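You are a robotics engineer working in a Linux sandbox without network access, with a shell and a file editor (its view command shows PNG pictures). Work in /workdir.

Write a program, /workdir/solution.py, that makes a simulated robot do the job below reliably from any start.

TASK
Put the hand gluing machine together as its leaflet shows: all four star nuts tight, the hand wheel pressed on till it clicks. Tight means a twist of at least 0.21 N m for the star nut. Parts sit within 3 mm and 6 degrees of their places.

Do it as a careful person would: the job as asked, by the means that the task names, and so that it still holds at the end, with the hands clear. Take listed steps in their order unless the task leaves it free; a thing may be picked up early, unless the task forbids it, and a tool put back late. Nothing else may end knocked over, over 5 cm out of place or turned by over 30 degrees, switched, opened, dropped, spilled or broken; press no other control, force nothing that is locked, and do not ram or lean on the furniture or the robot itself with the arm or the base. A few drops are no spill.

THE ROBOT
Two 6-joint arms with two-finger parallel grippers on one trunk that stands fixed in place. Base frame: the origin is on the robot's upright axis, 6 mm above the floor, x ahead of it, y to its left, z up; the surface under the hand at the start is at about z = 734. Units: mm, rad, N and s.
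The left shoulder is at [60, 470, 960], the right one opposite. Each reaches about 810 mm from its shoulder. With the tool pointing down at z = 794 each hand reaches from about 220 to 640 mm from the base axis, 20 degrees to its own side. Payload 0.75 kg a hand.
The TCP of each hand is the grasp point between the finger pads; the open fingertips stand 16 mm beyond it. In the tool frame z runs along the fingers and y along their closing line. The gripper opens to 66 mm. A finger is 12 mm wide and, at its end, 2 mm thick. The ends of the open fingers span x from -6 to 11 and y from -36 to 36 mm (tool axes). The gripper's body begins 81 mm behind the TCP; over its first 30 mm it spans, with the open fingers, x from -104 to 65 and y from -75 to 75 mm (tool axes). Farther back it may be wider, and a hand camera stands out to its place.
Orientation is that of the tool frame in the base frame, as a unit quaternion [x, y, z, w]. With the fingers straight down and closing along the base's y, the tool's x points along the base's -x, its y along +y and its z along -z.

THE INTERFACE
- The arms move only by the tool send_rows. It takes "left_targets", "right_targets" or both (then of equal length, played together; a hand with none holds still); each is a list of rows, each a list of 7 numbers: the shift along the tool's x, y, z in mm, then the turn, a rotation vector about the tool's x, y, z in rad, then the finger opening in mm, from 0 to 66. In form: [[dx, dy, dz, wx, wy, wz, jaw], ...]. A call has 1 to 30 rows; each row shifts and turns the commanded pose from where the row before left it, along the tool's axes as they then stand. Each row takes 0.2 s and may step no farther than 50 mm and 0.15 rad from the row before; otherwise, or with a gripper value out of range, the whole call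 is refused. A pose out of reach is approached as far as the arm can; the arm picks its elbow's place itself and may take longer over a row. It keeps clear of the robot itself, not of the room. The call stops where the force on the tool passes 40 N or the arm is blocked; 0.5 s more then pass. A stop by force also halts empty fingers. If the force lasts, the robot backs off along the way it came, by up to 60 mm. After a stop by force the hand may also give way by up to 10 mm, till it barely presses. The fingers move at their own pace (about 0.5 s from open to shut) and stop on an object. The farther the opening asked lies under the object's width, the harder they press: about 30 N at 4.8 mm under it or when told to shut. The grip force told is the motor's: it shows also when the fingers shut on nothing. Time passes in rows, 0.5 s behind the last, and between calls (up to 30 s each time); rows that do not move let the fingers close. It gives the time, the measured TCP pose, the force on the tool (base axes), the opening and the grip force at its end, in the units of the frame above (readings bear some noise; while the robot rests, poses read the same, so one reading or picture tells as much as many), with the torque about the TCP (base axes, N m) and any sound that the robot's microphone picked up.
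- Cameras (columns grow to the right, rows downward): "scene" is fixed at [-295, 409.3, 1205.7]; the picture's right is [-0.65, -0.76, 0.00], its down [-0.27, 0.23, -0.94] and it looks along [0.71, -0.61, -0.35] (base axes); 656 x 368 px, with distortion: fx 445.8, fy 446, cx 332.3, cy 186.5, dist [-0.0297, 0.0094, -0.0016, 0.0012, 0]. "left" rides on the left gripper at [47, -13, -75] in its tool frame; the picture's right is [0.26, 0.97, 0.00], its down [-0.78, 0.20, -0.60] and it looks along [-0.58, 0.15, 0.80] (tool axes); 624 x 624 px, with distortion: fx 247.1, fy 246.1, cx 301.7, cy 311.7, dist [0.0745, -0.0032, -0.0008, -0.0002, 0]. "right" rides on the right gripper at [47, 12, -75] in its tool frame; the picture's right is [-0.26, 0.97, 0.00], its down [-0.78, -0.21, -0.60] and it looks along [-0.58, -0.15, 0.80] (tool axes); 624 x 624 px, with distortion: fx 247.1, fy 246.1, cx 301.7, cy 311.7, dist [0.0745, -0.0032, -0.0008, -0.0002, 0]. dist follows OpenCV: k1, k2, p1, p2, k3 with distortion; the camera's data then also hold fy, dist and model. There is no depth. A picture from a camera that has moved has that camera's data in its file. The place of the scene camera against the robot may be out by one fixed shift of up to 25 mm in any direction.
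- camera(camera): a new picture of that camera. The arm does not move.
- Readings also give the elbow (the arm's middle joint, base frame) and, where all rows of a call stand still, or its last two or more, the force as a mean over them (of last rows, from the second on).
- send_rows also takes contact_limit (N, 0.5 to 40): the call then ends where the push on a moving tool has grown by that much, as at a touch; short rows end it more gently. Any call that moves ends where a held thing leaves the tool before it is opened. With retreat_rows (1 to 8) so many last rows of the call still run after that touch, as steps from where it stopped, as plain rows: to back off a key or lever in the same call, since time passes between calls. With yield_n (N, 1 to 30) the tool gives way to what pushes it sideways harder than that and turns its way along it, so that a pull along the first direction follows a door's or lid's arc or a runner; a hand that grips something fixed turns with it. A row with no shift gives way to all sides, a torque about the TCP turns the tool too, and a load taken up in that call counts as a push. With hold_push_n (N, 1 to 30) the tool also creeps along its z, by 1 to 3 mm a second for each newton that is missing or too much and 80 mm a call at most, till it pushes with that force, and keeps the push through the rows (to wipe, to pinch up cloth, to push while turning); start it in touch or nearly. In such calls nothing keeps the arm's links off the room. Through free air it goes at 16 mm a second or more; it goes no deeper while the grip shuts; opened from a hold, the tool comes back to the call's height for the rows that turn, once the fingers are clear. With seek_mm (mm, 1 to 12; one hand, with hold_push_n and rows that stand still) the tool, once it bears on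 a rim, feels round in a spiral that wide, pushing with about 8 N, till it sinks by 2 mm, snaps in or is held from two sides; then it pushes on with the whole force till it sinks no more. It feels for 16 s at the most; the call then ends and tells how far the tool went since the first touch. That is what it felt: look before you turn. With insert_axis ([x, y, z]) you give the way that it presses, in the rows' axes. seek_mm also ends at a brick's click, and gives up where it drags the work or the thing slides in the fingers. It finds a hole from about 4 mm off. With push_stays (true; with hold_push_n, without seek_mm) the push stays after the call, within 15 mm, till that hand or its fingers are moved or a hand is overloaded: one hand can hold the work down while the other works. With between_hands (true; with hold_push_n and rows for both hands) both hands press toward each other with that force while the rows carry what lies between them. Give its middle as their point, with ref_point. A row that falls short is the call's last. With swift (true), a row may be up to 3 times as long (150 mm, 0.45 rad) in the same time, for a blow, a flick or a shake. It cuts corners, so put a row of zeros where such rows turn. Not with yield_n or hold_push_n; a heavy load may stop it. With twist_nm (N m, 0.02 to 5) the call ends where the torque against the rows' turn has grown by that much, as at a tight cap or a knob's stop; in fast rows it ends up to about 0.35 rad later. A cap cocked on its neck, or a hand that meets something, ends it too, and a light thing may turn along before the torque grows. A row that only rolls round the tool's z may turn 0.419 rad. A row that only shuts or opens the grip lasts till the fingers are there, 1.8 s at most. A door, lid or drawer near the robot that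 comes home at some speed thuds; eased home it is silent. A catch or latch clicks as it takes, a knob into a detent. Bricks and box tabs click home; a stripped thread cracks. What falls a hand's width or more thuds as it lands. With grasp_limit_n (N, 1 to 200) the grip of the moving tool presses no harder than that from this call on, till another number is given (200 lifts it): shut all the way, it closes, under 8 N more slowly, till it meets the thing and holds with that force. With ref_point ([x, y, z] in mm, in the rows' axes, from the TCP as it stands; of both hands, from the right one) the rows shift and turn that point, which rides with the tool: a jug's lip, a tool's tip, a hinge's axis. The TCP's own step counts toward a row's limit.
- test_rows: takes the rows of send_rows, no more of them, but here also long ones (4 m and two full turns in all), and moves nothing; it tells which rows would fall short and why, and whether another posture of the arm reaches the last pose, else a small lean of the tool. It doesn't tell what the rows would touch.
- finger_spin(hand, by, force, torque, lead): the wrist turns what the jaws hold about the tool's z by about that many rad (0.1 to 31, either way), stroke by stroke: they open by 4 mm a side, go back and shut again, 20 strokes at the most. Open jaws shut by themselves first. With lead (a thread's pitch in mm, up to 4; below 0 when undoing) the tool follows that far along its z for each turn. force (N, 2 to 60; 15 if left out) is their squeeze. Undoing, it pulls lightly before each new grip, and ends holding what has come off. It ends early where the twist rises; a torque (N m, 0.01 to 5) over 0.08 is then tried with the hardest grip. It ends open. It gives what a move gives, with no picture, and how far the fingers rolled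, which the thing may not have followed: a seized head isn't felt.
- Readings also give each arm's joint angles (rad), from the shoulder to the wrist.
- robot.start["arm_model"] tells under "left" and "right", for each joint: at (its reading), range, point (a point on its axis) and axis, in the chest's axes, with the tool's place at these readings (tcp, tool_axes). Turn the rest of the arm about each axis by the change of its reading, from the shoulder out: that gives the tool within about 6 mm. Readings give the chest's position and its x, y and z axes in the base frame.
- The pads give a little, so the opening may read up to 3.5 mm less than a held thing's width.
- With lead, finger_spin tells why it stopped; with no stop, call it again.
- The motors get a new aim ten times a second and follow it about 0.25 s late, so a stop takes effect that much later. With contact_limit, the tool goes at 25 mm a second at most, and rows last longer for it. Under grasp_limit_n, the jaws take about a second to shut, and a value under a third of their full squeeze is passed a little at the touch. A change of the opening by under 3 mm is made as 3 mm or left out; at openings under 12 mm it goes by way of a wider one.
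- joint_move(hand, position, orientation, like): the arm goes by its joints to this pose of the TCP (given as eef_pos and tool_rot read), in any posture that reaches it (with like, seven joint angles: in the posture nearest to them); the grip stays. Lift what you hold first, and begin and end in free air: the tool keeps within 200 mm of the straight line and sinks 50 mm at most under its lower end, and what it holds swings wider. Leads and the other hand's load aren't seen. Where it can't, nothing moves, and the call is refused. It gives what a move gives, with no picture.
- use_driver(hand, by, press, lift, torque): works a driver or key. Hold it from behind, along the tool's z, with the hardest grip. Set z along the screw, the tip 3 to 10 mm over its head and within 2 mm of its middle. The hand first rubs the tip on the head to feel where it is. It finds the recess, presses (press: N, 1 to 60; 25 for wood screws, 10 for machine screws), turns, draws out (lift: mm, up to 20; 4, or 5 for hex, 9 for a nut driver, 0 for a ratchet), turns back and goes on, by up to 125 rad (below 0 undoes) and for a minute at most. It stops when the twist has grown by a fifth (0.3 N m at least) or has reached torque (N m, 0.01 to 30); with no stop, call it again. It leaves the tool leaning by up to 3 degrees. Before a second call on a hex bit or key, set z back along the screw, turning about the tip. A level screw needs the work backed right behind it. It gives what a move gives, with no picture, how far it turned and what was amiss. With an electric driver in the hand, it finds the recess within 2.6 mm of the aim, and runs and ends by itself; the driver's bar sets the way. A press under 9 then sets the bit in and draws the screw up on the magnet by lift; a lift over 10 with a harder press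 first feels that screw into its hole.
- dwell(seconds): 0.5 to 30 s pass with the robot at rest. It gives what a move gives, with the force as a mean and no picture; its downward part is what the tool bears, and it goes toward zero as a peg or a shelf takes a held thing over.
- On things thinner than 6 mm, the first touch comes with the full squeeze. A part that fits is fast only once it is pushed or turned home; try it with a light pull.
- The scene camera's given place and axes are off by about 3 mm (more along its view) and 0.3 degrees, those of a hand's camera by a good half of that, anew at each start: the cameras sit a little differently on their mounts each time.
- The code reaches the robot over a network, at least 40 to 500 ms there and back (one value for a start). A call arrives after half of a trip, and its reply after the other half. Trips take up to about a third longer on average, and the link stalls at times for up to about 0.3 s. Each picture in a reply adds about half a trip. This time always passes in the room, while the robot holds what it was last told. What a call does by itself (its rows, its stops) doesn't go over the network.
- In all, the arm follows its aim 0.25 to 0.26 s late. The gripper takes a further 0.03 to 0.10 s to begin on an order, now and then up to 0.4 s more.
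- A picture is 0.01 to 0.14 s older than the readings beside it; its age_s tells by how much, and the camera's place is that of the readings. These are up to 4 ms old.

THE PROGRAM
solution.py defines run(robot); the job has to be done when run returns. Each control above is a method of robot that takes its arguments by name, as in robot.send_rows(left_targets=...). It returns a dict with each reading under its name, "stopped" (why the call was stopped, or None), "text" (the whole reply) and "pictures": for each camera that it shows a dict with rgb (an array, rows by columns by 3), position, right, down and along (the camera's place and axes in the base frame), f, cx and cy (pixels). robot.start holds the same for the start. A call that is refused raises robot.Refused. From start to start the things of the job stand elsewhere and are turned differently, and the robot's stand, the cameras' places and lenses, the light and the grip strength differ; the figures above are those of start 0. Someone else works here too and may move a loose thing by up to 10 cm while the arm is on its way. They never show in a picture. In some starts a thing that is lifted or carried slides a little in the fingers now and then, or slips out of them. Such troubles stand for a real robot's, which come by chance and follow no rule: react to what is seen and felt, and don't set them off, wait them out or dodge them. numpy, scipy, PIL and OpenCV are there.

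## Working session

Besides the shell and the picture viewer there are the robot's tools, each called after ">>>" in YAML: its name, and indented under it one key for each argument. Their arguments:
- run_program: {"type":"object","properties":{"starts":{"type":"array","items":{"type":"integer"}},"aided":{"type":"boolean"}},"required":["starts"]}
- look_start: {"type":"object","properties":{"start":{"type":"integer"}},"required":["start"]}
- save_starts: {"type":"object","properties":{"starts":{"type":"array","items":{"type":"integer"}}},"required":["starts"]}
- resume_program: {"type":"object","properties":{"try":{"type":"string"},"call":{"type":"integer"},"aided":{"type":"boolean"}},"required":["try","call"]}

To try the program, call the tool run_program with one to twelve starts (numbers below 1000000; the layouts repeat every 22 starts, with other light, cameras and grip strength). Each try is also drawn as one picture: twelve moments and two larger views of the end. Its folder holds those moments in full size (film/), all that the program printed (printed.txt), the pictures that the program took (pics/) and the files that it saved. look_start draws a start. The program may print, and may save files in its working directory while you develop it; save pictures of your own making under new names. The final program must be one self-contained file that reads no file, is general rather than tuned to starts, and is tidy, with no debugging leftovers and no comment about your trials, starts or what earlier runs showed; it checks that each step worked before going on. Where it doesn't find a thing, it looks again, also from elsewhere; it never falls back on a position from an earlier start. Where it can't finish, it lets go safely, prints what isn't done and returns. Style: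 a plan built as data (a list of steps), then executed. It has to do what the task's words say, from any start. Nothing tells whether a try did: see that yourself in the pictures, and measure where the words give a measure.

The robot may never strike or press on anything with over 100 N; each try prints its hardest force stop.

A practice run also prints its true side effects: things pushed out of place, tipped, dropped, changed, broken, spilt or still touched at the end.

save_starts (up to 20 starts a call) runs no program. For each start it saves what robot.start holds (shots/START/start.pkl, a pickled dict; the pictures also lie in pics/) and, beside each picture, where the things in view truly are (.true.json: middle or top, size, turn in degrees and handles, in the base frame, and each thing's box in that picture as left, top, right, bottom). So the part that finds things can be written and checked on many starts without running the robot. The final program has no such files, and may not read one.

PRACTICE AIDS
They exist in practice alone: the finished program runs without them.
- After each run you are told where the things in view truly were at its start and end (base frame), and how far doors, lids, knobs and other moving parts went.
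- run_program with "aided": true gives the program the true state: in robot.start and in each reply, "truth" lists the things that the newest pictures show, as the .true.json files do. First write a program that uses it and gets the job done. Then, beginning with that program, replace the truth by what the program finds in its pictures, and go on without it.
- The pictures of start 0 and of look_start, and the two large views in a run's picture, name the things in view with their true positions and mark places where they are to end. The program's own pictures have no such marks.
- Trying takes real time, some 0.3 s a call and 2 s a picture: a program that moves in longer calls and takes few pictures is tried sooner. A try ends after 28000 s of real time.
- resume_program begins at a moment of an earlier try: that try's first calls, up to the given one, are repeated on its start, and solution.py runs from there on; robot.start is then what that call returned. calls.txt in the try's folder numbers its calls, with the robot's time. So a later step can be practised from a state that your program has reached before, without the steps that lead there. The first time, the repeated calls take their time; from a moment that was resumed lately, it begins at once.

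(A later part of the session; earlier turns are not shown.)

```bash
cd /workdir; wc -l src/*.py dev/*.py; cat src/a_base.py src/b_geom.py src/c_arm.py
```

```text
   216 src/a_base.py
   210 src/b_geom.py
   131 src/c_arm.py
    74 src/d_calib.py
   154 src/e_models.py
   218 src/f_find.py
   291 src/g_plan.py
   174 src/h_work.py
    78 src/i_job.py
    24 dev/an.py
    16 dev/bench.py
    24 dev/cal2.py
    18 dev/cam.py
    55 dev/design.py
     8 dev/det.py
    57 dev/devrun.py
    20 dev/gt.py
    26 dev/kfit.py
    24 dev/lagfit.py
   103 dev/lib0.py
     5 dev/m.py
    12 dev/m1.py
    40 dev/m2.py
    50 dev/mfit.py
    12 dev/mont.py
    22 dev/ortho.py
     7 dev/plat.py
    17 dev/rec.py
    79 dev/sfm.py
     8 dev/sheet.py
     3 dev/sub.py
    26 dev/surv.py
    15 dev/t1.py
    14 dev/t10.py
     8 dev/t11.py
    20 dev/t12.py
    21 dev/t13.py
    14 dev/t14.py
     4 dev/t15.py
    25 dev/t16.py
    18 dev/t17.py
     5 dev/t18.py
    32 dev/t2.py
     4 dev/t3.py
     6 dev/t4.py
    24 dev/t5.py
    16 dev/t6.py
    15 dev/t7.py
    36 dev/t8.py
    13 dev/t9.py
    41 dev/tcal.py
    31 dev/tcal2.py
    17 dev/truths.py
    18 dev/tservo.py
    43 dev/view.py
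  2642 total
"""Puts the hand gluing machine together, step by step as its leaflet shows.

The arms first calibrate themselves on their own pictures.  Every thing is then found and
measured by fitting a model of it to the pictures, and the steps of PLAN are carried out,
each one checked before the next begins.  Units: mm, rad, N, s.
"""
import functools
import itertools
import operator
from dataclasses import dataclass

import cv2
import numpy as np
from scipy.optimize import least_squares
from scipy.spatial import ConvexHull
from scipy.spatial.transform import Rotation

X, Y, Z = np.eye(3)
DEG = np.pi / 180
OPEN = 66.0


LOG = [False]  #DEV
def log(*a):  #DEV
    if LOG[0]: print(*a, flush=True)  #DEV
class Trouble(Exception):
    """Something did not go as planned; the step may be tried again."""


# ---------------------------------------------------------------- poses

def rot(vector):
    return Rotation.from_rotvec(np.array(vector, float)).as_matrix()


def rotvec(matrix):
    return Rotation.from_matrix(matrix[..., :3, :3].copy()).as_rotvec()


def pose(place=(0, 0, 0), turn=(0, 0, 0)):
    """A 4 x 4 pose from a place and a rotation vector or matrix."""
    turn = np.asarray(turn, float)
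    result = np.eye(4)
    result[:3, :3] = turn if turn.ndim == 2 else rot(turn)
    result[:3, 3] = place
    return result


def inv(a):
    return np.linalg.inv(a)


def apply(a, points):
    return np.asarray(points) @ a[:3, :3].T + a[:3, 3]


def norm(v):
    return np.sqrt(np.einsum("...i,...i", v, v))


def unit(v):
    return v / np.maximum(norm(v), 1e-9)[..., None]


def shifted(a, by):
    return pose(by) @ a


def heading(v):
    return np.arctan2(v[..., 1], v[..., 0])


def wrap(angle):
    return (angle + np.pi) % (2 * np.pi) - np.pi


def between(a, b, share):
    """The pose that share of the way from a to b."""
    return pose(a[:3, 3] + share * (b[:3, 3] - a[:3, 3]), a[:3, :3] @ rot(share * rotvec(inv(a) @ b)))


def difference(a, b):
    """The shift and the turn that take pose b to pose a, in the axes that both are given in."""
    return np.concatenate([a[..., :3, 3] - b[:3, 3], rotvec(a[..., :3, :3] @ b[:3, :3].T)], -1)


def pointing_down(yaw, pitch=0.0, roll=0.0):
    """Tool axes: fingers down, turned by yaw, then swung forward by pitch and sideways by roll."""
    return rot(yaw * Z) @ rot(-pitch * Y) @ rot(roll * X) @ np.diag([-1.0, 1, -1])


# ---------------------------------------------------------------- kinematics

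class Chain:
    """One arm's joints and camera, corrected by the errors that calibration finds."""

    JOINTS = [0, 1, 3, 4, 5, 6]

    def __init__(self, start, name):
        model = start["arm_model"][name]
        points = np.array(model["point"])
        self.sign = np.sign(model["axis"][0][2])
        self.shoulder = points[1] + np.round(start["chest position"])
        self.upper, self.fore = norm(points[3] - points[1]), norm(points[5] - points[3])
        self.hand = norm(model["tcp"] - points[5])
        self.crank = model["at"][3] - np.arccos(unit(points[3] - points[1]) @ unit(points[5] - points[3]))
        self.range = np.array(model["range"])[self.JOINTS]
        self.mount = inv(read_tool(start, name)) @ read_camera(start["pictures"][name])
        self.correct(np.zeros(18))

    def correct(self, errors):
        """Takes the six joints' offsets, then shift and turn of the camera, then those of the arm's foot."""
        self.errors, self.offset = errors, errors[:6]
        self.camera = shifted(self.mount, errors[6:9]) @ pose(turn=errors[9:12])
        self.foot = pose(self.shoulder + errors[12:15], errors[15:])

    def links(self, q):
        """Elbow, wrist and tool pose for joint readings q (one set or many)."""
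        q = (q + self.offset)[..., None]
        swing = self.foot[:3, :3] @ rot(self.sign * q[..., 0, :] * Z)
        elbow = self.foot[:3, 3] + self.upper * (swing @ rot((q[..., 1, :] + self.crank) * Y))[..., 2]
        axes = swing @ rot((q[..., 1, :] + q[..., 2, :]) * Y)
        wrist = elbow + self.fore * axes[..., 2]
        axes = axes @ rot(self.sign * q[..., 3, :] * Z) @ rot(q[..., 4, :] * Y) @ rot(self.sign * q[..., 5, :] * Z)
        tool = np.zeros(axes.shape[:-2] + (4, 4))
        tool[..., :3, :3], tool[..., :3, 3], tool[..., 3, 3] = axes, wrist + self.hand * axes[..., 2], 1
        return elbow, wrist, tool

    def forward(self, q):
        return self.links(q)[2]

    def slopes(self, q, point):
        """The pose of a point of the tool, and how it shifts and turns with each joint."""
        place, *moved = self.forward(q + 1e-5 * np.eye(7, 6, -1)) @ pose(point)
        return place, difference(np.array(moved), place).T * 1e5

    def inverse(self, tool):
        """Joint readings for tool poses (one or many), and the room left to the nearest limit (rad)."""
        tool = inv(self.foot) @ tool
        reach = tool[..., :3, 3] - self.hand * tool[..., :3, 2]
        cosine = (norm(reach) ** 2 - self.upper ** 2 - self.fore ** 2) / (2 * self.upper * self.fore)
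        bend = np.arccos(np.clip(cosine, -1, 1))
        lean = np.arctan2(norm(reach[..., :2]), reach[..., 2])
        lean = lean - np.arctan2(self.fore * np.sin(bend), self.upper + self.fore * np.cos(bend))
        swing = heading(reach)
        arm = rot(swing[..., None] * Z) @ rot((lean + bend)[..., None] * Y)
        w = np.swapaxes(arm, -1, -2) @ tool[..., :3, :3]
        q = np.stack([self.sign * swing, lean - self.crank, bend + self.crank,
                      self.sign * np.arctan2(w[..., 1, 2], w[..., 0, 2]), np.arccos(np.clip(w[..., 2, 2], -1, 1)),
                      self.sign * np.arctan2(w[..., 2, 1], -w[..., 2, 0])], -1) - self.offset
        room = (np.minimum(q - self.range[:, 0], self.range[:, 1] - q) - [0.08, 0.025, 0.08, 0.08, 0.08, 0.15]).min(-1)
        flexion = q[..., 4] + min(self.offset[4], 0)
        return q, np.min([room, bend - 0.36, flexion - 0.13, 1.75 - abs(q[..., 3]), 1.9 - abs(swing)], axis=0)


def read_tool(reply, name):
    return pose(reply[name + "_eef_pos"], Rotation.from_quat(reply[name + "_tool_rot"]).as_matrix())


# ---------------------------------------------------------------- pictures

def read_camera(data):
    axes = np.column_stack([data["right"], data["down"], data["along"]])
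    return pose(data["position"], Rotation.from_matrix(axes).as_matrix())


class Picture:
    """A hand camera's picture, with the posture and the opening at which it was taken."""

    TONES = 20 * np.sqrt(np.arange(256, dtype=np.float32) + 10)

    def __init__(self, data, chain, angles, opening):
        self.rgb = np.ascontiguousarray(data["rgb"])
        self.focal, self.middle = np.array([data["f"], data["fy"]]), np.array([data["cx"], data["cy"]])
        self.dist = np.array(data["dist"], float)
        self.chain, self.angles, self.opening = chain, angles, opening
        self.place()

    def place(self):
        self.tool = self.chain.forward(self.angles)
        self.pose = self.tool @ self.chain.camera
        self.eye = self.pose[:3, 3]

    def project(self, points):
        """Pixels of points; those far out of view come out at (-99, -99)."""
        local = (points - self.eye) @ self.pose[:3, :3]
        depth = np.maximum(local[..., 2], 1e-3)
        x, y = local[..., 0] / depth, local[..., 1] / depth
        k1, k2, p1, p2 = self.dist[:4]
        r = x * x + y * y
        gain = 1 + r * (k1 + r * k2)
        pixels = np.stack([x * gain + 2 * p1 * x * y + p2 * (r + 2 * x * x),
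                           y * gain + 2 * p2 * x * y + p1 * (r + 2 * y * y)], -1) * self.focal + self.middle
        return np.where((r < 4)[..., None], pixels, -99)

    def inside(self, pixels, border=3):
        return ((pixels > border) & (pixels < np.array(self.rgb.shape[1::-1]) - 1 - border)).all(-1)

    def gradients(self, pixels):
        """Colour gradients along columns and rows at an array of pixels, with dark tones stretched."""
        low = np.clip(pixels[:, [0, -1]].min((0, 1)) - 4, 0, np.array(self.rgb.shape[1::-1]) - 8).astype(int)
        high = np.maximum(pixels[:, [0, -1]].max((0, 1)) + 6, low + 8).astype(int)
        tones = cv2.GaussianBlur(cv2.LUT(self.rgb[low[1]:high[1], low[0]:high[0]], self.TONES), (0, 0), 0.6)
        return [sample(cv2.Scharr(tones, -1, dx, 1 - dx, scale=1 / 32), pixels - low) for dx in (1, 0)]

    def rays(self, pixels):
        """Unit directions of pixels in the camera's own axes."""
        matrix = np.array([[self.focal[0], 0, self.middle[0]], [0, self.focal[1], self.middle[1]], [0, 0, 1]])
        flat = cv2.undistortPointsIter(np.array(pixels, float).reshape(-1, 1, 2), matrix, self.dist,
                                       None, None, (cv2.TERM_CRITERIA_COUNT, 30, 0))[:, 0]
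        return unit(np.column_stack([flat, np.ones(len(flat))]))


def sample(image, pixels):
    """The image's values at a two-dimensional array of pixels."""
    return cv2.remap(image, pixels.astype(np.float32), None, cv2.INTER_LINEAR)
from a_base import *
# ---------------------------------------------------------------- shapes

class Shape:
    """A union of convex solids, each given by its corners, with round holes (middle, normal, radius)."""

    def __init__(self, solids, holes=(), step=2.0):
        self.solids, self.corners = solids, np.vstack(solids)
        self.low, self.high = self.corners.min(0), self.corners.max(0)
        self.middle = (self.low + self.high) / 2
        self.radius = norm(self.corners - self.middle).max()
        hulls = [ConvexHull(solid) for solid in solids]
        faces = [np.unique(hull.equations.round(4), axis=0) for hull in hulls]
        self.faces = np.vstack(faces)
        self.first = np.cumsum([0] + [len(f) for f in faces[:-1]])
        edges = np.concatenate([self.hull_edges(hull, step) for hull in hulls])
        point, _, one, other = edges.transpose(1, 0, 2)
        free = (self.distance(point + 0.3 * one - 0.1 * other) > 0) & (self.distance(point + 0.3 * other - 0.1 * one) > 0)
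        self.edges = np.concatenate([edges[free]] + [self.hole_edges(*hole) for hole in holes])
        self.cloud = thinned(np.vstack([self.corners, point]), 4.0)

    @staticmethod
    def hull_edges(hull, step):
        """Samples along a solid's edges: point, direction, and the normals of the two faces that meet."""
        found = []
        for i, k in itertools.product(range(len(hull.simplices)), range(3)):
            one, other = hull.equations[[i, hull.neighbors[i, k]], :3]
            if hull.neighbors[i, k] > i and one @ other < 0.995:
                a, b = hull.points[np.delete(hull.simplices[i], k)]
                count = max(1, int(norm(b - a) / step))
                found += [(a + (b - a) * (n + 0.5) / count, unit(b - a), one, other) for n in range(count)]
        return np.array(found)

    @staticmethod
    def hole_edges(middle, normal, radius):
        spokes = rot(np.outer(np.arange(24) * 15 * DEG, normal)) @ X
        return np.array([(middle + radius * s, np.cross(normal, s), normal, normal) for s in spokes])

    def distance(self, points):
        """How far points lie outside the shape, at the least; negative inside."""
        heights = points @ self.faces[:, :3].T + self.faces[:, 3]
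        return np.maximum.reduceat(heights, self.first, axis=-1).min(-1)

    def hides(self, eye, points):
        """Whether the shape stands between the eye and each of the points."""
        at_eye = self.faces[:, :3] @ eye + self.faces[:, 3]
        rate = (points - eye) @ self.faces[:, :3].T + 1e-9
        cross = -at_eye / rate
        enter = np.maximum.reduceat(np.where(rate < 0, cross, 0), self.first, axis=1)
        leave = np.minimum.reduceat(np.where(rate > 0, cross, 1), self.first, axis=1)
        return (enter < leave).any(1)

    def outline(self, eye):
        """The edges that show from the eye: points, directions, outward directions, and which are contours."""
        point, along, one, other = self.edges.transpose(1, 0, 2)
        view = unit(eye - point)
        front, back = (view * one).sum(1), (view * other).sum(1)
        fold = (one * other).sum(1)
        contour = front * back < 0
        keep = contour | ((np.minimum(front, back) > 0.12) & ((fold < 0.6) | (fold > 0.999)))
        return point[keep], along[keep], unit(one + other)[keep], contour[keep]


def thinned(points, cell):
    return points[np.unique(np.floor(points / cell), axis=0, return_index=True)[1]]


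def box(x, y, z):
    """Corners of a box; each side is a pair of bounds or a half width."""
    return np.array(list(itertools.product(*[(-v, v) if np.isscalar(v) else v for v in (x, y, z)])), float)


def turned(profile, x=0.0, y=0.0, sides=20):
    """Corners of an upright round solid from (height, radius) pairs."""
    angles = np.arange(sides) * 2 * np.pi / sides
    return np.array([(x + r * np.cos(a), y + r * np.sin(a), z) for z, r in profile for a in angles])


def along_y(profile, sides=24):
    return turned(profile, sides=sides)[:, [0, 2, 1]]


def stacked(*levels):
    """Corners of a solid from rectangles (x bounds, y bounds, height)."""
    return np.vstack([box(x, y, (z,)) for x, y, z in levels])


def mirrored(solid, axes):
    """The solid and its mirror images across the named axes."""
    return [solid * [sx, sy, 1] for sx in ((1, -1) if "x" in axes else (1,)) for sy in ((1, -1) if "y" in axes else (1,))]


def lobes(count, inner, outer, low, high):
    """The solids of a star-shaped knob."""
    half = np.pi / count
    lobe = np.array([(r * np.cos(a), r * np.sin(a), z) for z in (low, high)
                     for a, r in ((0, -1), (-half, inner), (-half / 5, outer), (half / 5, outer), (half, inner))])
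    return [lobe @ rot(2 * half * k * Z).T for k in range(count)]


def finger_solids(opening):
    finger = stacked(((-0.5, 9.5), (0, 2), 16), ((-21, 23), (5, 26), -35), ((-28, 29), (7, 29), -52), (20, (7, 30), -78))
    return mirrored(finger + opening / 2 * Y, "y")


BODY = [box(20, 76, (-101, -76)), box((-40, 32), 42, (-135, -80)), turned([(-230, 44), (-130, 44)], sides=8),
        stacked(((-103, -38), 25, -96), ((-119, -38), 25, -128), ((-110, -38), 25, -142)),
        stacked(((20, 52), 26, -68), ((20, 66), 26, -80), ((20, 62), 26, -95))]


@functools.cache
def hand_shape(opening, with_body=True):
    return Shape(finger_solids(opening) + (BODY if with_body else []), step=8.0)


# ---------------------------------------------------------------- fitting models to pictures

def in_sight(picture, points, screens):
    """Which points show in the picture, behind neither its own fingers nor a (shape, pose) of screens."""
    seen = picture.inside(picture.project(points))
    for shape, place in [(hand_shape(round(picture.opening - 2.5), False), picture.tool), *screens]:
        local, eye = apply(inv(place), points), apply(inv(place), picture.eye)
        near = seen & (norm(np.cross(unit(local - eye), shape.middle - eye)) < shape.radius)
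        if near.any():
            seen[near] = ~shape.hides(eye, local[near])
    return seen


def free_view(picture, margin):
    """A mask of the pixels that lie at least `margin` pixels from the hand's own fingers."""
    mask = np.ones(picture.rgb.shape[:2], np.uint8)
    mask[-35:] = 0
    for finger in finger_solids(picture.opening):
        points = np.concatenate([np.linspace(a, b, 12) for a, b in itertools.combinations(finger, 2)])
        pixels = picture.project(apply(picture.tool, points))
        cv2.fillConvexPoly(mask, cv2.convexHull(pixels[pixels[:, 0] != -99].astype(np.int32)), 0)
    return cv2.erode(mask, np.ones((2 * margin + 1, 2 * margin + 1)))


def edge_matches(picture, shape, place, screens, reach):
    """Looks across each edge of the placed shape for edges in the picture, up to `reach` mm away.

    Returns for each edge sample how its pixel moves across the edge with a shift and a turn of
    the shape, pixels per mm, and the offsets and strengths of the picture's edges beside it.
    """
    point, along, outward, _ = shape.outline(apply(inv(place), picture.eye))
    seen = in_sight(picture, apply(place, point + 0.6 * outward), [(shape, place), *screens])
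    point, along = point[seen], along[seen]
    if len(point) < 8:
        return None
    pixel = picture.project(apply(place, point))
    moves = np.stack([picture.project(apply(place, point + 0.1 * axis)) - pixel for axis in (X, Y, Z)], -1) * 10
    tangent = np.einsum("nij,nj->ni", moves, along)
    scale = np.sqrt((moves ** 2).sum((1, 2)) / 2)
    weight = np.minimum(norm(tangent) / scale, 1)
    tangent = unit(tangent)
    normal = tangent[:, ::-1] * [1, -1]
    slope = np.einsum("ni,nij->nj", normal, moves)
    span = min(reach * np.median(scale) + 2, 25)
    steps = np.arange(-span, span + 0.1, 0.5)
    strip = pixel[:, None] + steps[:, None] * normal[:, None]
    gx, gy = picture.gradients(strip)
    across = norm(gx * normal[:, :1, None] + gy * normal[:, 1:, None])
    aside = norm(gx * tangent[:, :1, None] + gy * tangent[:, 1:, None])
    before, here, after = across[:, :-2], across[:, 1:-1], across[:, 2:]
    peak = (here > before) & (here >= after) & (here > 1.5 * aside[:, 1:-1]) & picture.inside(strip[:, 1:-1])
    offset = steps[1:-1] + 0.25 * (after - before) / np.maximum(2 * here - before - after, 1e-6)
    strength = peak * here ** 2 / (here ** 2 + 25)
    best = np.argsort(-strength, axis=1)[:, :6]
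    return (np.hstack([slope, np.cross(point - shape.middle, slope)]), scale, weight,
            np.take_along_axis(offset * peak, best, 1), np.take_along_axis(strength, best, 1))


def moved_by(shape, place, change):
    """The pose after a shift and a turn about the shape's middle, in the shape's own axes."""
    return place @ pose(shape.middle + change[:3], change[3:]) @ pose(-shape.middle)


def fit(shape, place, pictures, slack, axes=None, screens=(), reach=3.0, prior=None):
    """Fits a shape's pose to the edges in the pictures; returns it with a score from 0 to 1.

    `slack` tells how far the pose may well lie from `prior`, as shifts and turns in `axes`.
    """
    prior = place if prior is None else prior
    axes = pose(apply(prior, shape.middle)) if axes is None else axes

    def strain(candidate):
        error = inv(axes) @ candidate @ inv(prior) @ axes
        return np.r_[error[:3, 3], rotvec(error)] / slack

    score = 0.0
    for span in (reach, max(reach / 3, 1.0), 0.8):
        matches = [m for m in (edge_matches(p, shape, place, screens, span) for p in pictures) if m]
        if not matches:
            return place, 0.0
        slopes, scale, weight, offset, strength = (np.concatenate(m) for m in zip(*matches))
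        pull = strain(place)
        spring = np.column_stack([strain(moved_by(shape, place, 1e-4 * e)) - pull for e in np.eye(6)]) * 1e4
        change = np.zeros(6)
        for share in np.geomspace(0.7, 0.15, 10):
            width = np.maximum(share * span * scale, 0.7)[:, None]
            belief = strength * np.exp(-0.5 * ((offset - (slopes @ change)[:, None]) / width) ** 2)
            aim = (belief * offset).sum(1) / (belief.sum(1) + 1e-9)
            trust = weight * belief.sum(1) / (belief.sum(1) + 0.5) / np.maximum(width[:, 0], 1.2) ** 2
            change = np.linalg.solve((slopes.T * trust) @ slopes + spring.T @ spring,
                                     slopes.T @ (trust * aim) - spring.T @ pull)
        miss = (offset - (slopes @ change)[:, None]) / np.maximum(0.5 * scale, 0.9)[:, None]
        score = weight @ (strength * np.exp(-0.5 * miss ** 2)).max(1) / (weight.sum() + 3)
        place = moved_by(shape, place, change)
    return place, score
from b_geom import *
# ---------------------------------------------------------------- moving an arm

class Arm:
    """Moves one arm along joint paths, leading each joint by what sag and friction make it trail."""

    def __init__(self, robot, name):
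        self.robot, self.name = robot, name
        self.nominal, self.chain = Chain(robot.start, name), Chain(robot.start, name)
        self.aim, self.adrift = read_tool(robot.start, name), False
        self.opening = OPEN
        self.bias, self.way = np.zeros(6), np.zeros(6)
        self.read(robot.start)
        self.goal = self.angles

    def read(self, reply):
        self.reply = reply
        rough = np.array(reply[self.name + "_joint angles"])[Chain.JOINTS]
        tool, slopes = self.nominal.slopes(rough, np.zeros(3))
        weights = np.array([20, 20, 20, 1700, 1700, 1700])
        error = difference(read_tool(reply, self.name), tool) * weights
        self.angles = rough + np.linalg.lstsq(np.vstack([slopes * weights[:, None], 1700 * np.eye(6)]), np.r_[error, np.zeros(6)])[0]
        self.tool = self.chain.forward(self.angles)
        self.width = reply[self.name + "_grip_width"]
        self.heard = [l for l in reply["text"].split("\n") if not l.startswith(("t:", "left_", "right_", "chest", "left joints", "right joints"))] or ""  #DEV

    def picture(self):
        data = self.robot.camera(camera=self.name)["pictures"][self.name]
        angles = self.nominal.inverse(read_camera(data) @ inv(self.chain.mount))[0]
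        return Picture(data, self.chain, angles, self.width)

    def lead(self, q):
        """How far the command has to lie ahead of posture q, given the ways that the joints last moved."""
        reach = norm((self.nominal.links(q)[1] - self.nominal.shoulder)[:2])
        sag = np.array([0, reach / 25 - 2.5, 1, 4, 2, -3])
        play = np.array([0.6, 3.5 + reach / 32, 6.5, 1.2, 1, 0.8])
        return 1e-3 * (self.way * play - sag)

    def lose_aim(self):
        """After a call that left the commanded pose unknown, estimates it from where the arm stands."""
        self.goal, self.way, self.bias, self.adrift = self.angles, np.zeros(6), np.zeros(6), True
        self.aim = self.nominal.forward(self.angles + self.lead(self.angles))

    def regain_aim(self):
        """In free air, makes the commanded pose known again."""
        if self.adrift:
            self.read(self.robot.joint_move(hand=self.name, position=self.aim[:3, 3].tolist(),
                                            orientation=Rotation.from_matrix(self.aim[:3, :3]).as_quat().tolist(),
                                            like=list(self.reply[self.name + "_joint angles"])))
            self.goal, self.bias, self.adrift = self.angles, np.zeros(6), False

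    def send(self, aims, rest=0, **options):
        """Sends the rows that take the commanded pose through the aims, and `rest` still ones."""
        poses = [self.aim]
        for aim in aims:
            last = poses[-1]
            change = abs(difference(inv(last) @ aim, np.eye(4)))
            rolls_only = change[:5].max() < 1e-6
            count = int(max(norm(change[:3]) / 48, norm(change[3:]) / (0.41 if rolls_only else 0.145))) + 1
            poses += [between(last, aim, (n + 1) / count) for n in range(count)]
        poses += poses[-1:] * rest
        rows = [[*difference(inv(a) @ b, np.eye(4)).round(7).tolist(), float(self.opening)] for a, b in zip(poses, poses[1:])]
        for first in range(0, len(rows), 30):
            self.read(self.robot.send_rows(**{self.name + "_targets": rows[first:first + 30]}, **options))
            if self.reply["stopped"]:
                self.lose_aim()
                raise Trouble(f"the {self.name} arm was stopped: {self.reply['stopped']}")
        self.aim = poses[-1]

    def follow(self, path, free=True, rest=0, **options):
        """Goes through postures, a row each.  In free air it learns how far the joints end up off them."""
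        aims = []
        for goal in path:
            self.way = np.clip(self.way + (goal - self.goal) / 6e-4, -1, 1)
            self.goal = goal
            aims.append(goal + self.lead(goal))
        aims = self.nominal.forward(np.clip(aims, *self.nominal.range.T))
        aims[:, :3, :3], aims[:, :3, 3] = rot(-self.bias[3:]) @ aims[:, :3, :3], aims[:, :3, 3] - self.bias[:3]
        self.send(aims, rest, **options)
        log("      >", len(path), self.miss() * [1, 1, 1, 1e3, 1e3, 1e3], "F", np.array(self.reply[self.name + "_force"]), "w", self.width, self.heard)  #DEV
        if free:
            self.learn()

    def miss(self):
        return difference(*self.nominal.forward(np.array([self.angles, self.goal])))

    def learn(self):
        """Takes the present miss as one that later moves are to make up for."""
        limit = np.repeat([10, 0.04], 3)
        self.bias, self.goal = np.clip(self.bias + self.miss(), -limit, limit), self.angles

    def paced(self, postures, speed):
        """Rows along a chain of postures, easing in and out, at about `speed` mm a row at most."""
        postures = np.array(postures)
        tools = self.chain.forward(postures)
        turns = np.maximum(norm(rotvec(inv(tools[:-1]) @ tools[1:])), 0.7 * abs(np.diff(postures, axis=0)).max(1))
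        lengths = np.r_[0, np.cumsum(np.maximum(norm(np.diff(tools[:, :3, 3], axis=0)), 280 * turns) + 1e-6)]
        count = int(lengths[-1] / speed + min(lengths[-1] / 6, 2)) + 1
        rates = np.minimum(np.minimum(np.arange(count), np.arange(count)[::-1]) + 1, 3)
        marks = np.cumsum(rates) / rates.sum() * lengths[-1]
        return np.column_stack([np.interp(marks, lengths, column) for column in postures.T])

    def line(self, target, speed=15, **options):
        """Moves the tool straight to a pose."""
        start = self.chain.forward(self.goal)
        postures = self.chain.inverse(np.array([between(start, target, share) for share in np.linspace(0, 1, 8)]))[0]
        self.follow(self.paced(postures, speed), **options)

    def settle(self, target, point, tolerance, tries=6):
        """Nudges the joints till a point of the tool is where the target pose has it, within (x, y, z) mm.

        The shoulder and the elbow, which stick, are left alone where the other joints will do.
        """
        weights = 1 / np.r_[tolerance, [0.012 + 0.012 * min(tolerance)] * 3]
        for _ in range(tries):
            place, slopes = self.chain.slopes(self.angles, point)
            error = difference(target @ pose(point), place) * weights
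            log("    settle", error / weights * [1, 1, 1, 1e3, 1e3, 1e3])  #DEV
            if norm(error[:3]) < 1 and norm(error[3:]) < 1.5:
                break
            options = []
            for held in ([], [1], [2], [1, 2]):
                used = slopes * weights[:, None]
                used[:, held] = 0
                step = np.linalg.solve(used.T @ used + 400 * np.eye(6), used.T @ error)
                options.append((norm(used @ step - error) ** 2 + (step * self.way < 0)[1:3] @ [0.4, 0.2] - 0.03 * len(held), step))
            self.follow([self.angles + min(options, key=operator.itemgetter(0))[1]])

    def grip(self, opening, **options):
        self.opening = min(opening, OPEN)
        self.send([], 2, **options)
```

```bash
cd /workdir; cat src/d_calib.py src/e_models.py
```

```text
from c_arm import *
# ---------------------------------------------------------------- calibration

def features(picture):
    """Rays and descriptors of the picture's distinct spots, away from the hand's own fingers."""
    finder = cv2.SIFT_create(1800, contrastThreshold=0.012, enable_precise_upscale=True)
    spots, looks = finder.detectAndCompute(cv2.cvtColor(picture.rgb, cv2.COLOR_RGB2GRAY), free_view(picture, 22))
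    if len(spots) < 2:
        return np.zeros((0, 3)), np.zeros((0, 128), np.float32)
    return picture.rays([spot.pt for spot in spots]), np.sqrt(looks / looks.sum(1, keepdims=True))


def matched(pictures, found, tolerance):
    """Pairs of rays that show the same spot: the two pictures' numbers and the two rays."""
    numbers, rays = [], []
    for i, j in itertools.combinations(range(len(pictures)), 2):
        a, b = (found[k][0] @ pictures[k].pose[:3, :3].T for k in (i, j))
        base = pictures[j].eye - pictures[i].eye
        if norm(base) < 50 or min(len(a), len(b)) < 2:
            continue
        alike = found[i][1] @ found[j][1].T
        alike *= abs(unit(np.cross(base, a)).astype(np.float32) @ b.T.astype(np.float32)) < max(tolerance, 0.1)
        rows, best = np.arange(len(a)), alike.argmax(1)
        first = alike[rows, best]
        mutual = first >= alike.max(0)[best]
        alike[rows, best] = 0
        good = mutual & (first > 0.85) & (1 - first < 0.5 * (1 - alike.max(1)))
        good &= (abs((unit(np.cross(base, a)) * b[best]).sum(1)) < tolerance) & ((a - b[best]) @ unit(base) > 0.03)
        if good.sum() >= 8:
            numbers += [(i, j)] * good.sum()
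            rays.append(np.stack([found[i][0][good], found[j][0][best[good]]], 1))
    if not rays:
        raise Trouble("the pictures have nothing in common")
    return np.array(numbers), np.concatenate(rays)


def calibrate(chains, pictures):
    """Finds the joints' offsets and the cameras' true seats, so that all pictures agree with each other.

    Returns the spots that the pictures have in common, as points in the room.
    """
    usual = np.tile([0.008] * 3 + [0.045] * 3 + [2.5] * 3 + [0.003] * 3 + [2.5] * 3 + [0.005] * 3, len(chains))
    found = [features(picture) for picture in pictures]

    def sight_lines(x):
        for chain, errors in zip(chains, (x * usual).reshape(len(chains), -1)):
            chain.correct(errors)
        for picture in pictures:
            picture.place()
        poses = np.array([picture.pose for picture in pictures])[numbers]
        a, b = np.einsum("nkij,nkj->kni", poses[..., :3, :3], rays)
        return poses[:, 0, :3, 3], poses[:, 1, :3, 3] - poses[:, 0, :3, 3], a, b

    def misses(x):
        _, base, a, b = sight_lines(x)
        return 250 * (np.cross(base, a) * b).sum(1) / np.hypot(norm(np.cross(base, a)), norm(np.cross(base, b)))

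    x = np.concatenate([chain.errors for chain in chains]) / usual
    for tolerance, widths in ((0.2, np.geomspace(15, 0.7, 14)), (0.015, np.geomspace(1.5, 0.5, 12))):
        numbers, rays = matched(pictures, found, tolerance)
        _, pair, counts = np.unique(numbers, axis=0, return_inverse=True, return_counts=True)
        for width in widths:
            miss = misses(x)
            slopes = np.column_stack([misses(x + 1e-3 * e) - miss for e in np.eye(len(x))]) * 1e3
            trust = 1 / (1 + counts[pair] / 80) / (1 + (miss / width) ** 2 / 4) ** 2 / width ** 2
            x = x - np.linalg.solve((slopes.T * trust) @ slopes + np.eye(len(x)), slopes.T @ (trust * miss) + x)
        miss = misses(x)
    if (abs(miss) < 0.5).mean() < 0.5:
        raise Trouble("the arms could not be calibrated")
    eye, base, a, b = sight_lines(x)
    across = np.cross(a, b)
    depth = (np.cross(base, b) * across).sum(1) / (across ** 2).sum(1)
    calibrate.info = len(miss), np.median(abs(miss)), np.bincount(numbers[abs(miss) < 1].ravel())  #DEV
    return (eye + depth[:, None] * a)[(abs(miss) < 0.6) & (norm(across) > 0.15)]
from d_calib import *
# ---------------------------------------------------------------- the machine and its parts
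# In each model x runs from the machine's front to its back, y along the rollers and z up.

def frame_shape():
    def pin(x, y):
        return turned([(71, 3.9), (81, 3.9), (84, 2.5)], x, y, 12)

    post = stacked(((13.5, 50.1), (77.05, 90.85), 9.6), ((13.5, 40.6), (77.05, 90.85), 138.1),
                   ((17.2, 40.6), (78.95, 88.95), 142.2))
    fourfold = [post, turned([(141, 3.7), (165.3, 3.7), (166.3, 2.9)], 29, 84, 12), box((30.6, 36.7), (50.2, 62), (9, 19))]
    twofold = [box(14, (77.05, 90.85), (9, 25.8)), box((-67.5, -40.6), (38.4, 51.4), (9, 72.1)), pin(-54, 45),
               box((40.5, 67.6), (21.6, 34.4), (9, 72.1)), pin(54, 28)]
    return Shape([box(79, 109, (0, 10.6))] + [s for solid in fourfold for s in mirrored(solid, "xy")]
                 + [s for solid in twofold for s in mirrored(solid, "y")], step=3.0)


def block_shape():
    def horn(x, y):
        return stacked(((3.5, x), y, 28.3), ((6.4, x), y, 31.4), ((6.4, x), y, 38.2), ((7.9, x), y, 41))

    flange = (7.65, 11.4)
    return Shape([box(12.9, 8.1, (0.5, 28.4))] + mirrored(box(17.7, flange, (0.5, 28.4)), "y")
                 + mirrored(horn(17.7, flange), "xy") + mirrored(horn(12.9, 8.1), "x"))


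def roller_solids(end):
    return [along_y([(-63.7, 20), (63.7, 20)]), along_y([(-72, 4.9), (-69.3, 8), (69.3, 8), (72, 4.9)]),
            along_y([(-end, 3.9), (1.5 - end, 4.9), (97.8, 4.9)])]


def comb_shape():
    teeth = [np.vstack([box((-34,), (y - 1.3, y + 1.3), (0, 3.8)), box((-23.1,), (y - 4, y + 4), (0, 3.8))])
             for y in np.arange(-60, 61, 8)]
    return Shape([box((-23.2, 23), 64, (0, 3.8)), box((8.5, 19.6), 15.6, (1, 17.7))] + teeth,
                 [(np.array([0, y, 3.8]), Z, 4.3) for y in (-28, 28)])


@dataclass(eq=False)
class Kind:
    """A sort of part: its looks, its symmetry, how it is supplied and where it can be pinched."""

    name: str
    count: int
    shape: Shape
    colour: list
    pinches: list       # each a point between the pads, the closing line, the width there and a handicap
    folds: int = 1      # it fits in this many ways round its z
    rolls: int = 1      # and in this many round its y
    raised: float = 0   # height of its origin over the bench, as supplied
    holder: tuple = ()  # the solids of what it is supplied on
    proof: float = 0.5  # the score of a fit that proves it is there
    shut: float = 0     # the opening to ask for when holding it

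    def turns(self):
        """The turns after which it fits just as well."""
        return np.array([pose(turn=2 * np.pi * k / self.folds * Z) @ pose(turn=2 * np.pi * n / self.rolls * Y)
                         for k in range(self.folds) for n in range(self.rolls)])


def pinches(axes, width, xs=(0,), ys=(0,), zs=(0,), handicap=0.0):
    """Pinches on a grid of points; the farther from the first of them, the less they are liked."""
    points = np.array(list(itertools.product(xs, ys, zs)), float)
    return [(point, axis, width, handicap + 0.04 * norm(point - points[0])) for axis in axes for point in points]


def slanted(line, width, top, leans, skews):
    """Pinches whose closing line leans or lies askew, in degrees: good enough for fetching a part nearer."""
    found = []
    for lean, skew in DEG * np.array(list(itertools.product(*({0, *a, *np.negative(a)} for a in (leans, skews))))):
        point = (top - 2 - width / 2 * np.tan(abs(lean))) * Z
        across = (width + 14 * np.sin(abs(skew))) / np.cos(skew) / np.cos(lean)
        found.append((point, rot(skew * Z) @ rot(lean * np.cross(Z, line)) @ line, 2 * round(across / 2 + 0.5),
                      ROUGH + 10 * abs(lean) + 5 * abs(skew)))
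    return [pinch for pinch in found if pinch[3] > ROUGH]


ROUGH = 5  # pinches with a greater handicap do not hold a part square
GREEN, YELLOW, RED, GREY = [0], [1], [2], [3]
ASIDE, FINELY = (sorted(range(-30, 31, step), key=abs) for step in (10, 5))
CRADLE = tuple(mirrored(box(38, (76, 92), (-27, 4)), "y"))
BATTENS = (box(30, 45, (-12, 0)),)
PLATFORM = box((-150, 180), 610, (772, 835))
LEAFLET_WIDTH, LEAFLET_HEIGHT = 420, 275

FRAME = frame_shape()
TROUGH = Kind("trough", 1, Shape(mirrored(box((27.4, 29.8), 69.7, (0, 35.7)), "x")
                                 + mirrored(box(29.8, (67.3, 69.7), (0, 35.7)), "y") + [box(29, 69, (0, 2))]),
              GREY, pinches([X], 59.6, ys=FINELY, zs=[31]) + pinches([X], 2.6, [28.5], FINELY, (28, 30), handicap=0.5), folds=2)
COMB = Kind("stripper comb", 1, comb_shape(), GREY, pinches([X], 11, [14], (0, -8, 8), [12]) + pinches([Y], 31.2, [14], zs=[12], handicap=1), raised=12, holder=BATTENS)
RUBBER = Kind("rubber roller", 1, Shape(roller_solids(97.8)), RED, pinches([X], 40, ys=ASIDE),
              folds=2, rolls=24, raised=27, holder=CRADLE)
PLATE = Kind("feed plate", 1, Shape([box((-23, 34), 63.9, (0, 4.1))] + mirrored(box((-23, 22), (59.4, 63.9), (4, 17.7)), "y"),
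                                    [(np.array([0, y, 4.1]), Z, 4.3) for y in (-45, 45)]),
             RED, pinches([Y], 4.5, (0, -8, -16), [-61.6], [12]) + pinches([Y], 4.5, (0, -8, -16), [61.6], [12]),
             raised=12, holder=BATTENS)
STEEL = Kind("steel roller", 1, Shape(roller_solids(123.7) + [along_y([(-97, 4.9), (-99.7, 8), (-102.8, 8)])]),
             GREY, pinches([X], 40, ys=FINELY), rolls=24, raised=27, holder=CRADLE, proof=0.48)
BAR = Kind("bridge bar", 2, Shape([np.vstack([box(42.9, 7, (0, 9.6)), box(38.9, 11, (0, 9.6))])],
                                  [(np.array([x, 0, 9.6]), Z, 4.6) for x in (-29, 29)]),
           GREEN, pinches([Y], 22, ASIDE, zs=(6.5, 8)) + slanted(Y, 22, 9.6, [], [15, 30, 45]), folds=2, proof=0.58)
SPRING = Kind("rubber spring", 2, Shape([turned([(0, 8.8), (15.7, 8.8)], sides=24)], [(15.7 * Z, Z, 4.5)]),
              YELLOW, pinches([X], 17.6, zs=(9, 12)) + slanted(X, 17.6, 15.7, [10, 20], []), folds=24, shut=15)
BLOCK = Kind("bearing block", 4, block_shape(), YELLOW,
             pinches([Y], 22.8, (0, -9, 9), zs=(23, 14)) + pinches([X], 35.4, ys=(0, -6, 6), zs=(22, 32), handicap=1)
             + slanted(Y, 22.8, 28, [12, 24], [25]) + slanted(X, 35.4, 41, [12, 24], []), folds=2, proof=0.42)
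WHEEL = Kind("hand wheel", 1, Shape([s[:, [0, 2, 1]] for s in lobes(12, 23.8, 27.7, -7, 7)] + [along_y([(0, 12), (15, 12)])],
                                    [(-7 * Y, -Y, 5.4), (15 * Y, Y, 5.4)]),
             GREY + YELLOW, pinches([X], 55.4), rolls=12, raised=34, holder=(box(34, 15, (-34, -15)),), proof=0.37)
PAD = Kind("pressure pad", 2, Shape([box(12.9, 8.1, (0, 17.6)), turned([(17, 4.1), (24, 4.1), (27, 2.6)], sides=12)]
                                    + mirrored(box(17.7, (7.65, 11.4), (0, 17.6)), "y")),
           GREY, pinches([Y], 22.8, (0, -9, 9), zs=(9, 13)) + pinches([X], 35.4, ys=(-8, 8), zs=[11], handicap=1)
 + slanted(Y, 22.8, 17.6, [10, 20], [25]), folds=2)
NUT = Kind("star nut", 4, Shape(lobes(7, 13, 14.9, 6.4, 18) + [turned([(0, 8.4), (7, 8.4)])], [(18 * Z, Z, 4.15)]),
           GREY, pinches([X], 29, zs=(10, 14)) + slanted(X, 29, 18, [8, 16], []), folds=7, proof=0.55)
KINDS = [TROUGH, COMB, RUBBER, PLATE, STEEL, BAR, SPRING, BLOCK, WHEEL, PAD, NUT]


@dataclass
class Step:
    """One part to be fitted.  Places are in the axes of the machine's frame."""

    where: str
    kind: Kind
    seat: tuple
    entry: float        # how far from its seat the part first meets what guides it
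    start: float        # how far from its seat the straight way in begins
    slide: float = 0    # how far it may slide home by itself, where the hand cannot follow
    aside: float = 0    # its shift along x while it passes the rollers
    way: tuple = (0, 0, 1)
    action: str = "lower"

    @property
    def drops(self):
        return np.unique(np.linspace(0, self.slide, 2 + int(self.slide / 12)))


SIDES = (("left", 84), ("right", -84))
PLAN = [
    *[Step(f"low in the {side} slot", BLOCK, (0, y, 25.2), 117, 152, slide=60) for side, y in SIDES],
    Step("between its locators", TROUGH, (0, 0, 11), 8, 88, slide=4),
    Step("in the lower blocks", STEEL, (0, 0, 58.2), 13, 125, slide=6),
    *[Step(f"high in the {side} slot", BLOCK, (0, y, 66.2), 76, 111, slide=20) for side, y in SIDES],
    Step("in the upper blocks", RUBBER, (0, 0, 99.2), 13, 84, slide=6),
    *[Step(f"in the {side} slot", PAD, (0, y, 107), 35, 70, slide=14) for side, y in SIDES],
    *[Step(f"on the {side} pad", SPRING, (0, y, 125), 9, 52, slide=3) for side, y in SIDES],
    *[Step(f"on the {side} studs", BAR, (0, y, 142), 24.5, 40, slide=6) for side, y in SIDES],
    *[Step(f"tight on the {end} {side} stud", NUT, (x, y, 152), 14.5, 34, action="screw")
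      for side, y in SIDES for end, x in (("rear", 29), ("front", -29))],
    Step("on the rear pins", COMB, (54, 0, 72), 12, 65, slide=4, aside=5),
    Step("on the front pins", PLATE, (-54, 0, 72), 12, 65, slide=4, aside=-5),
    Step("clicked onto the shaft", WHEEL, (0, -117.8, 58.2), 21, 34, way=(0, -1, 0), action="press"),
]
```

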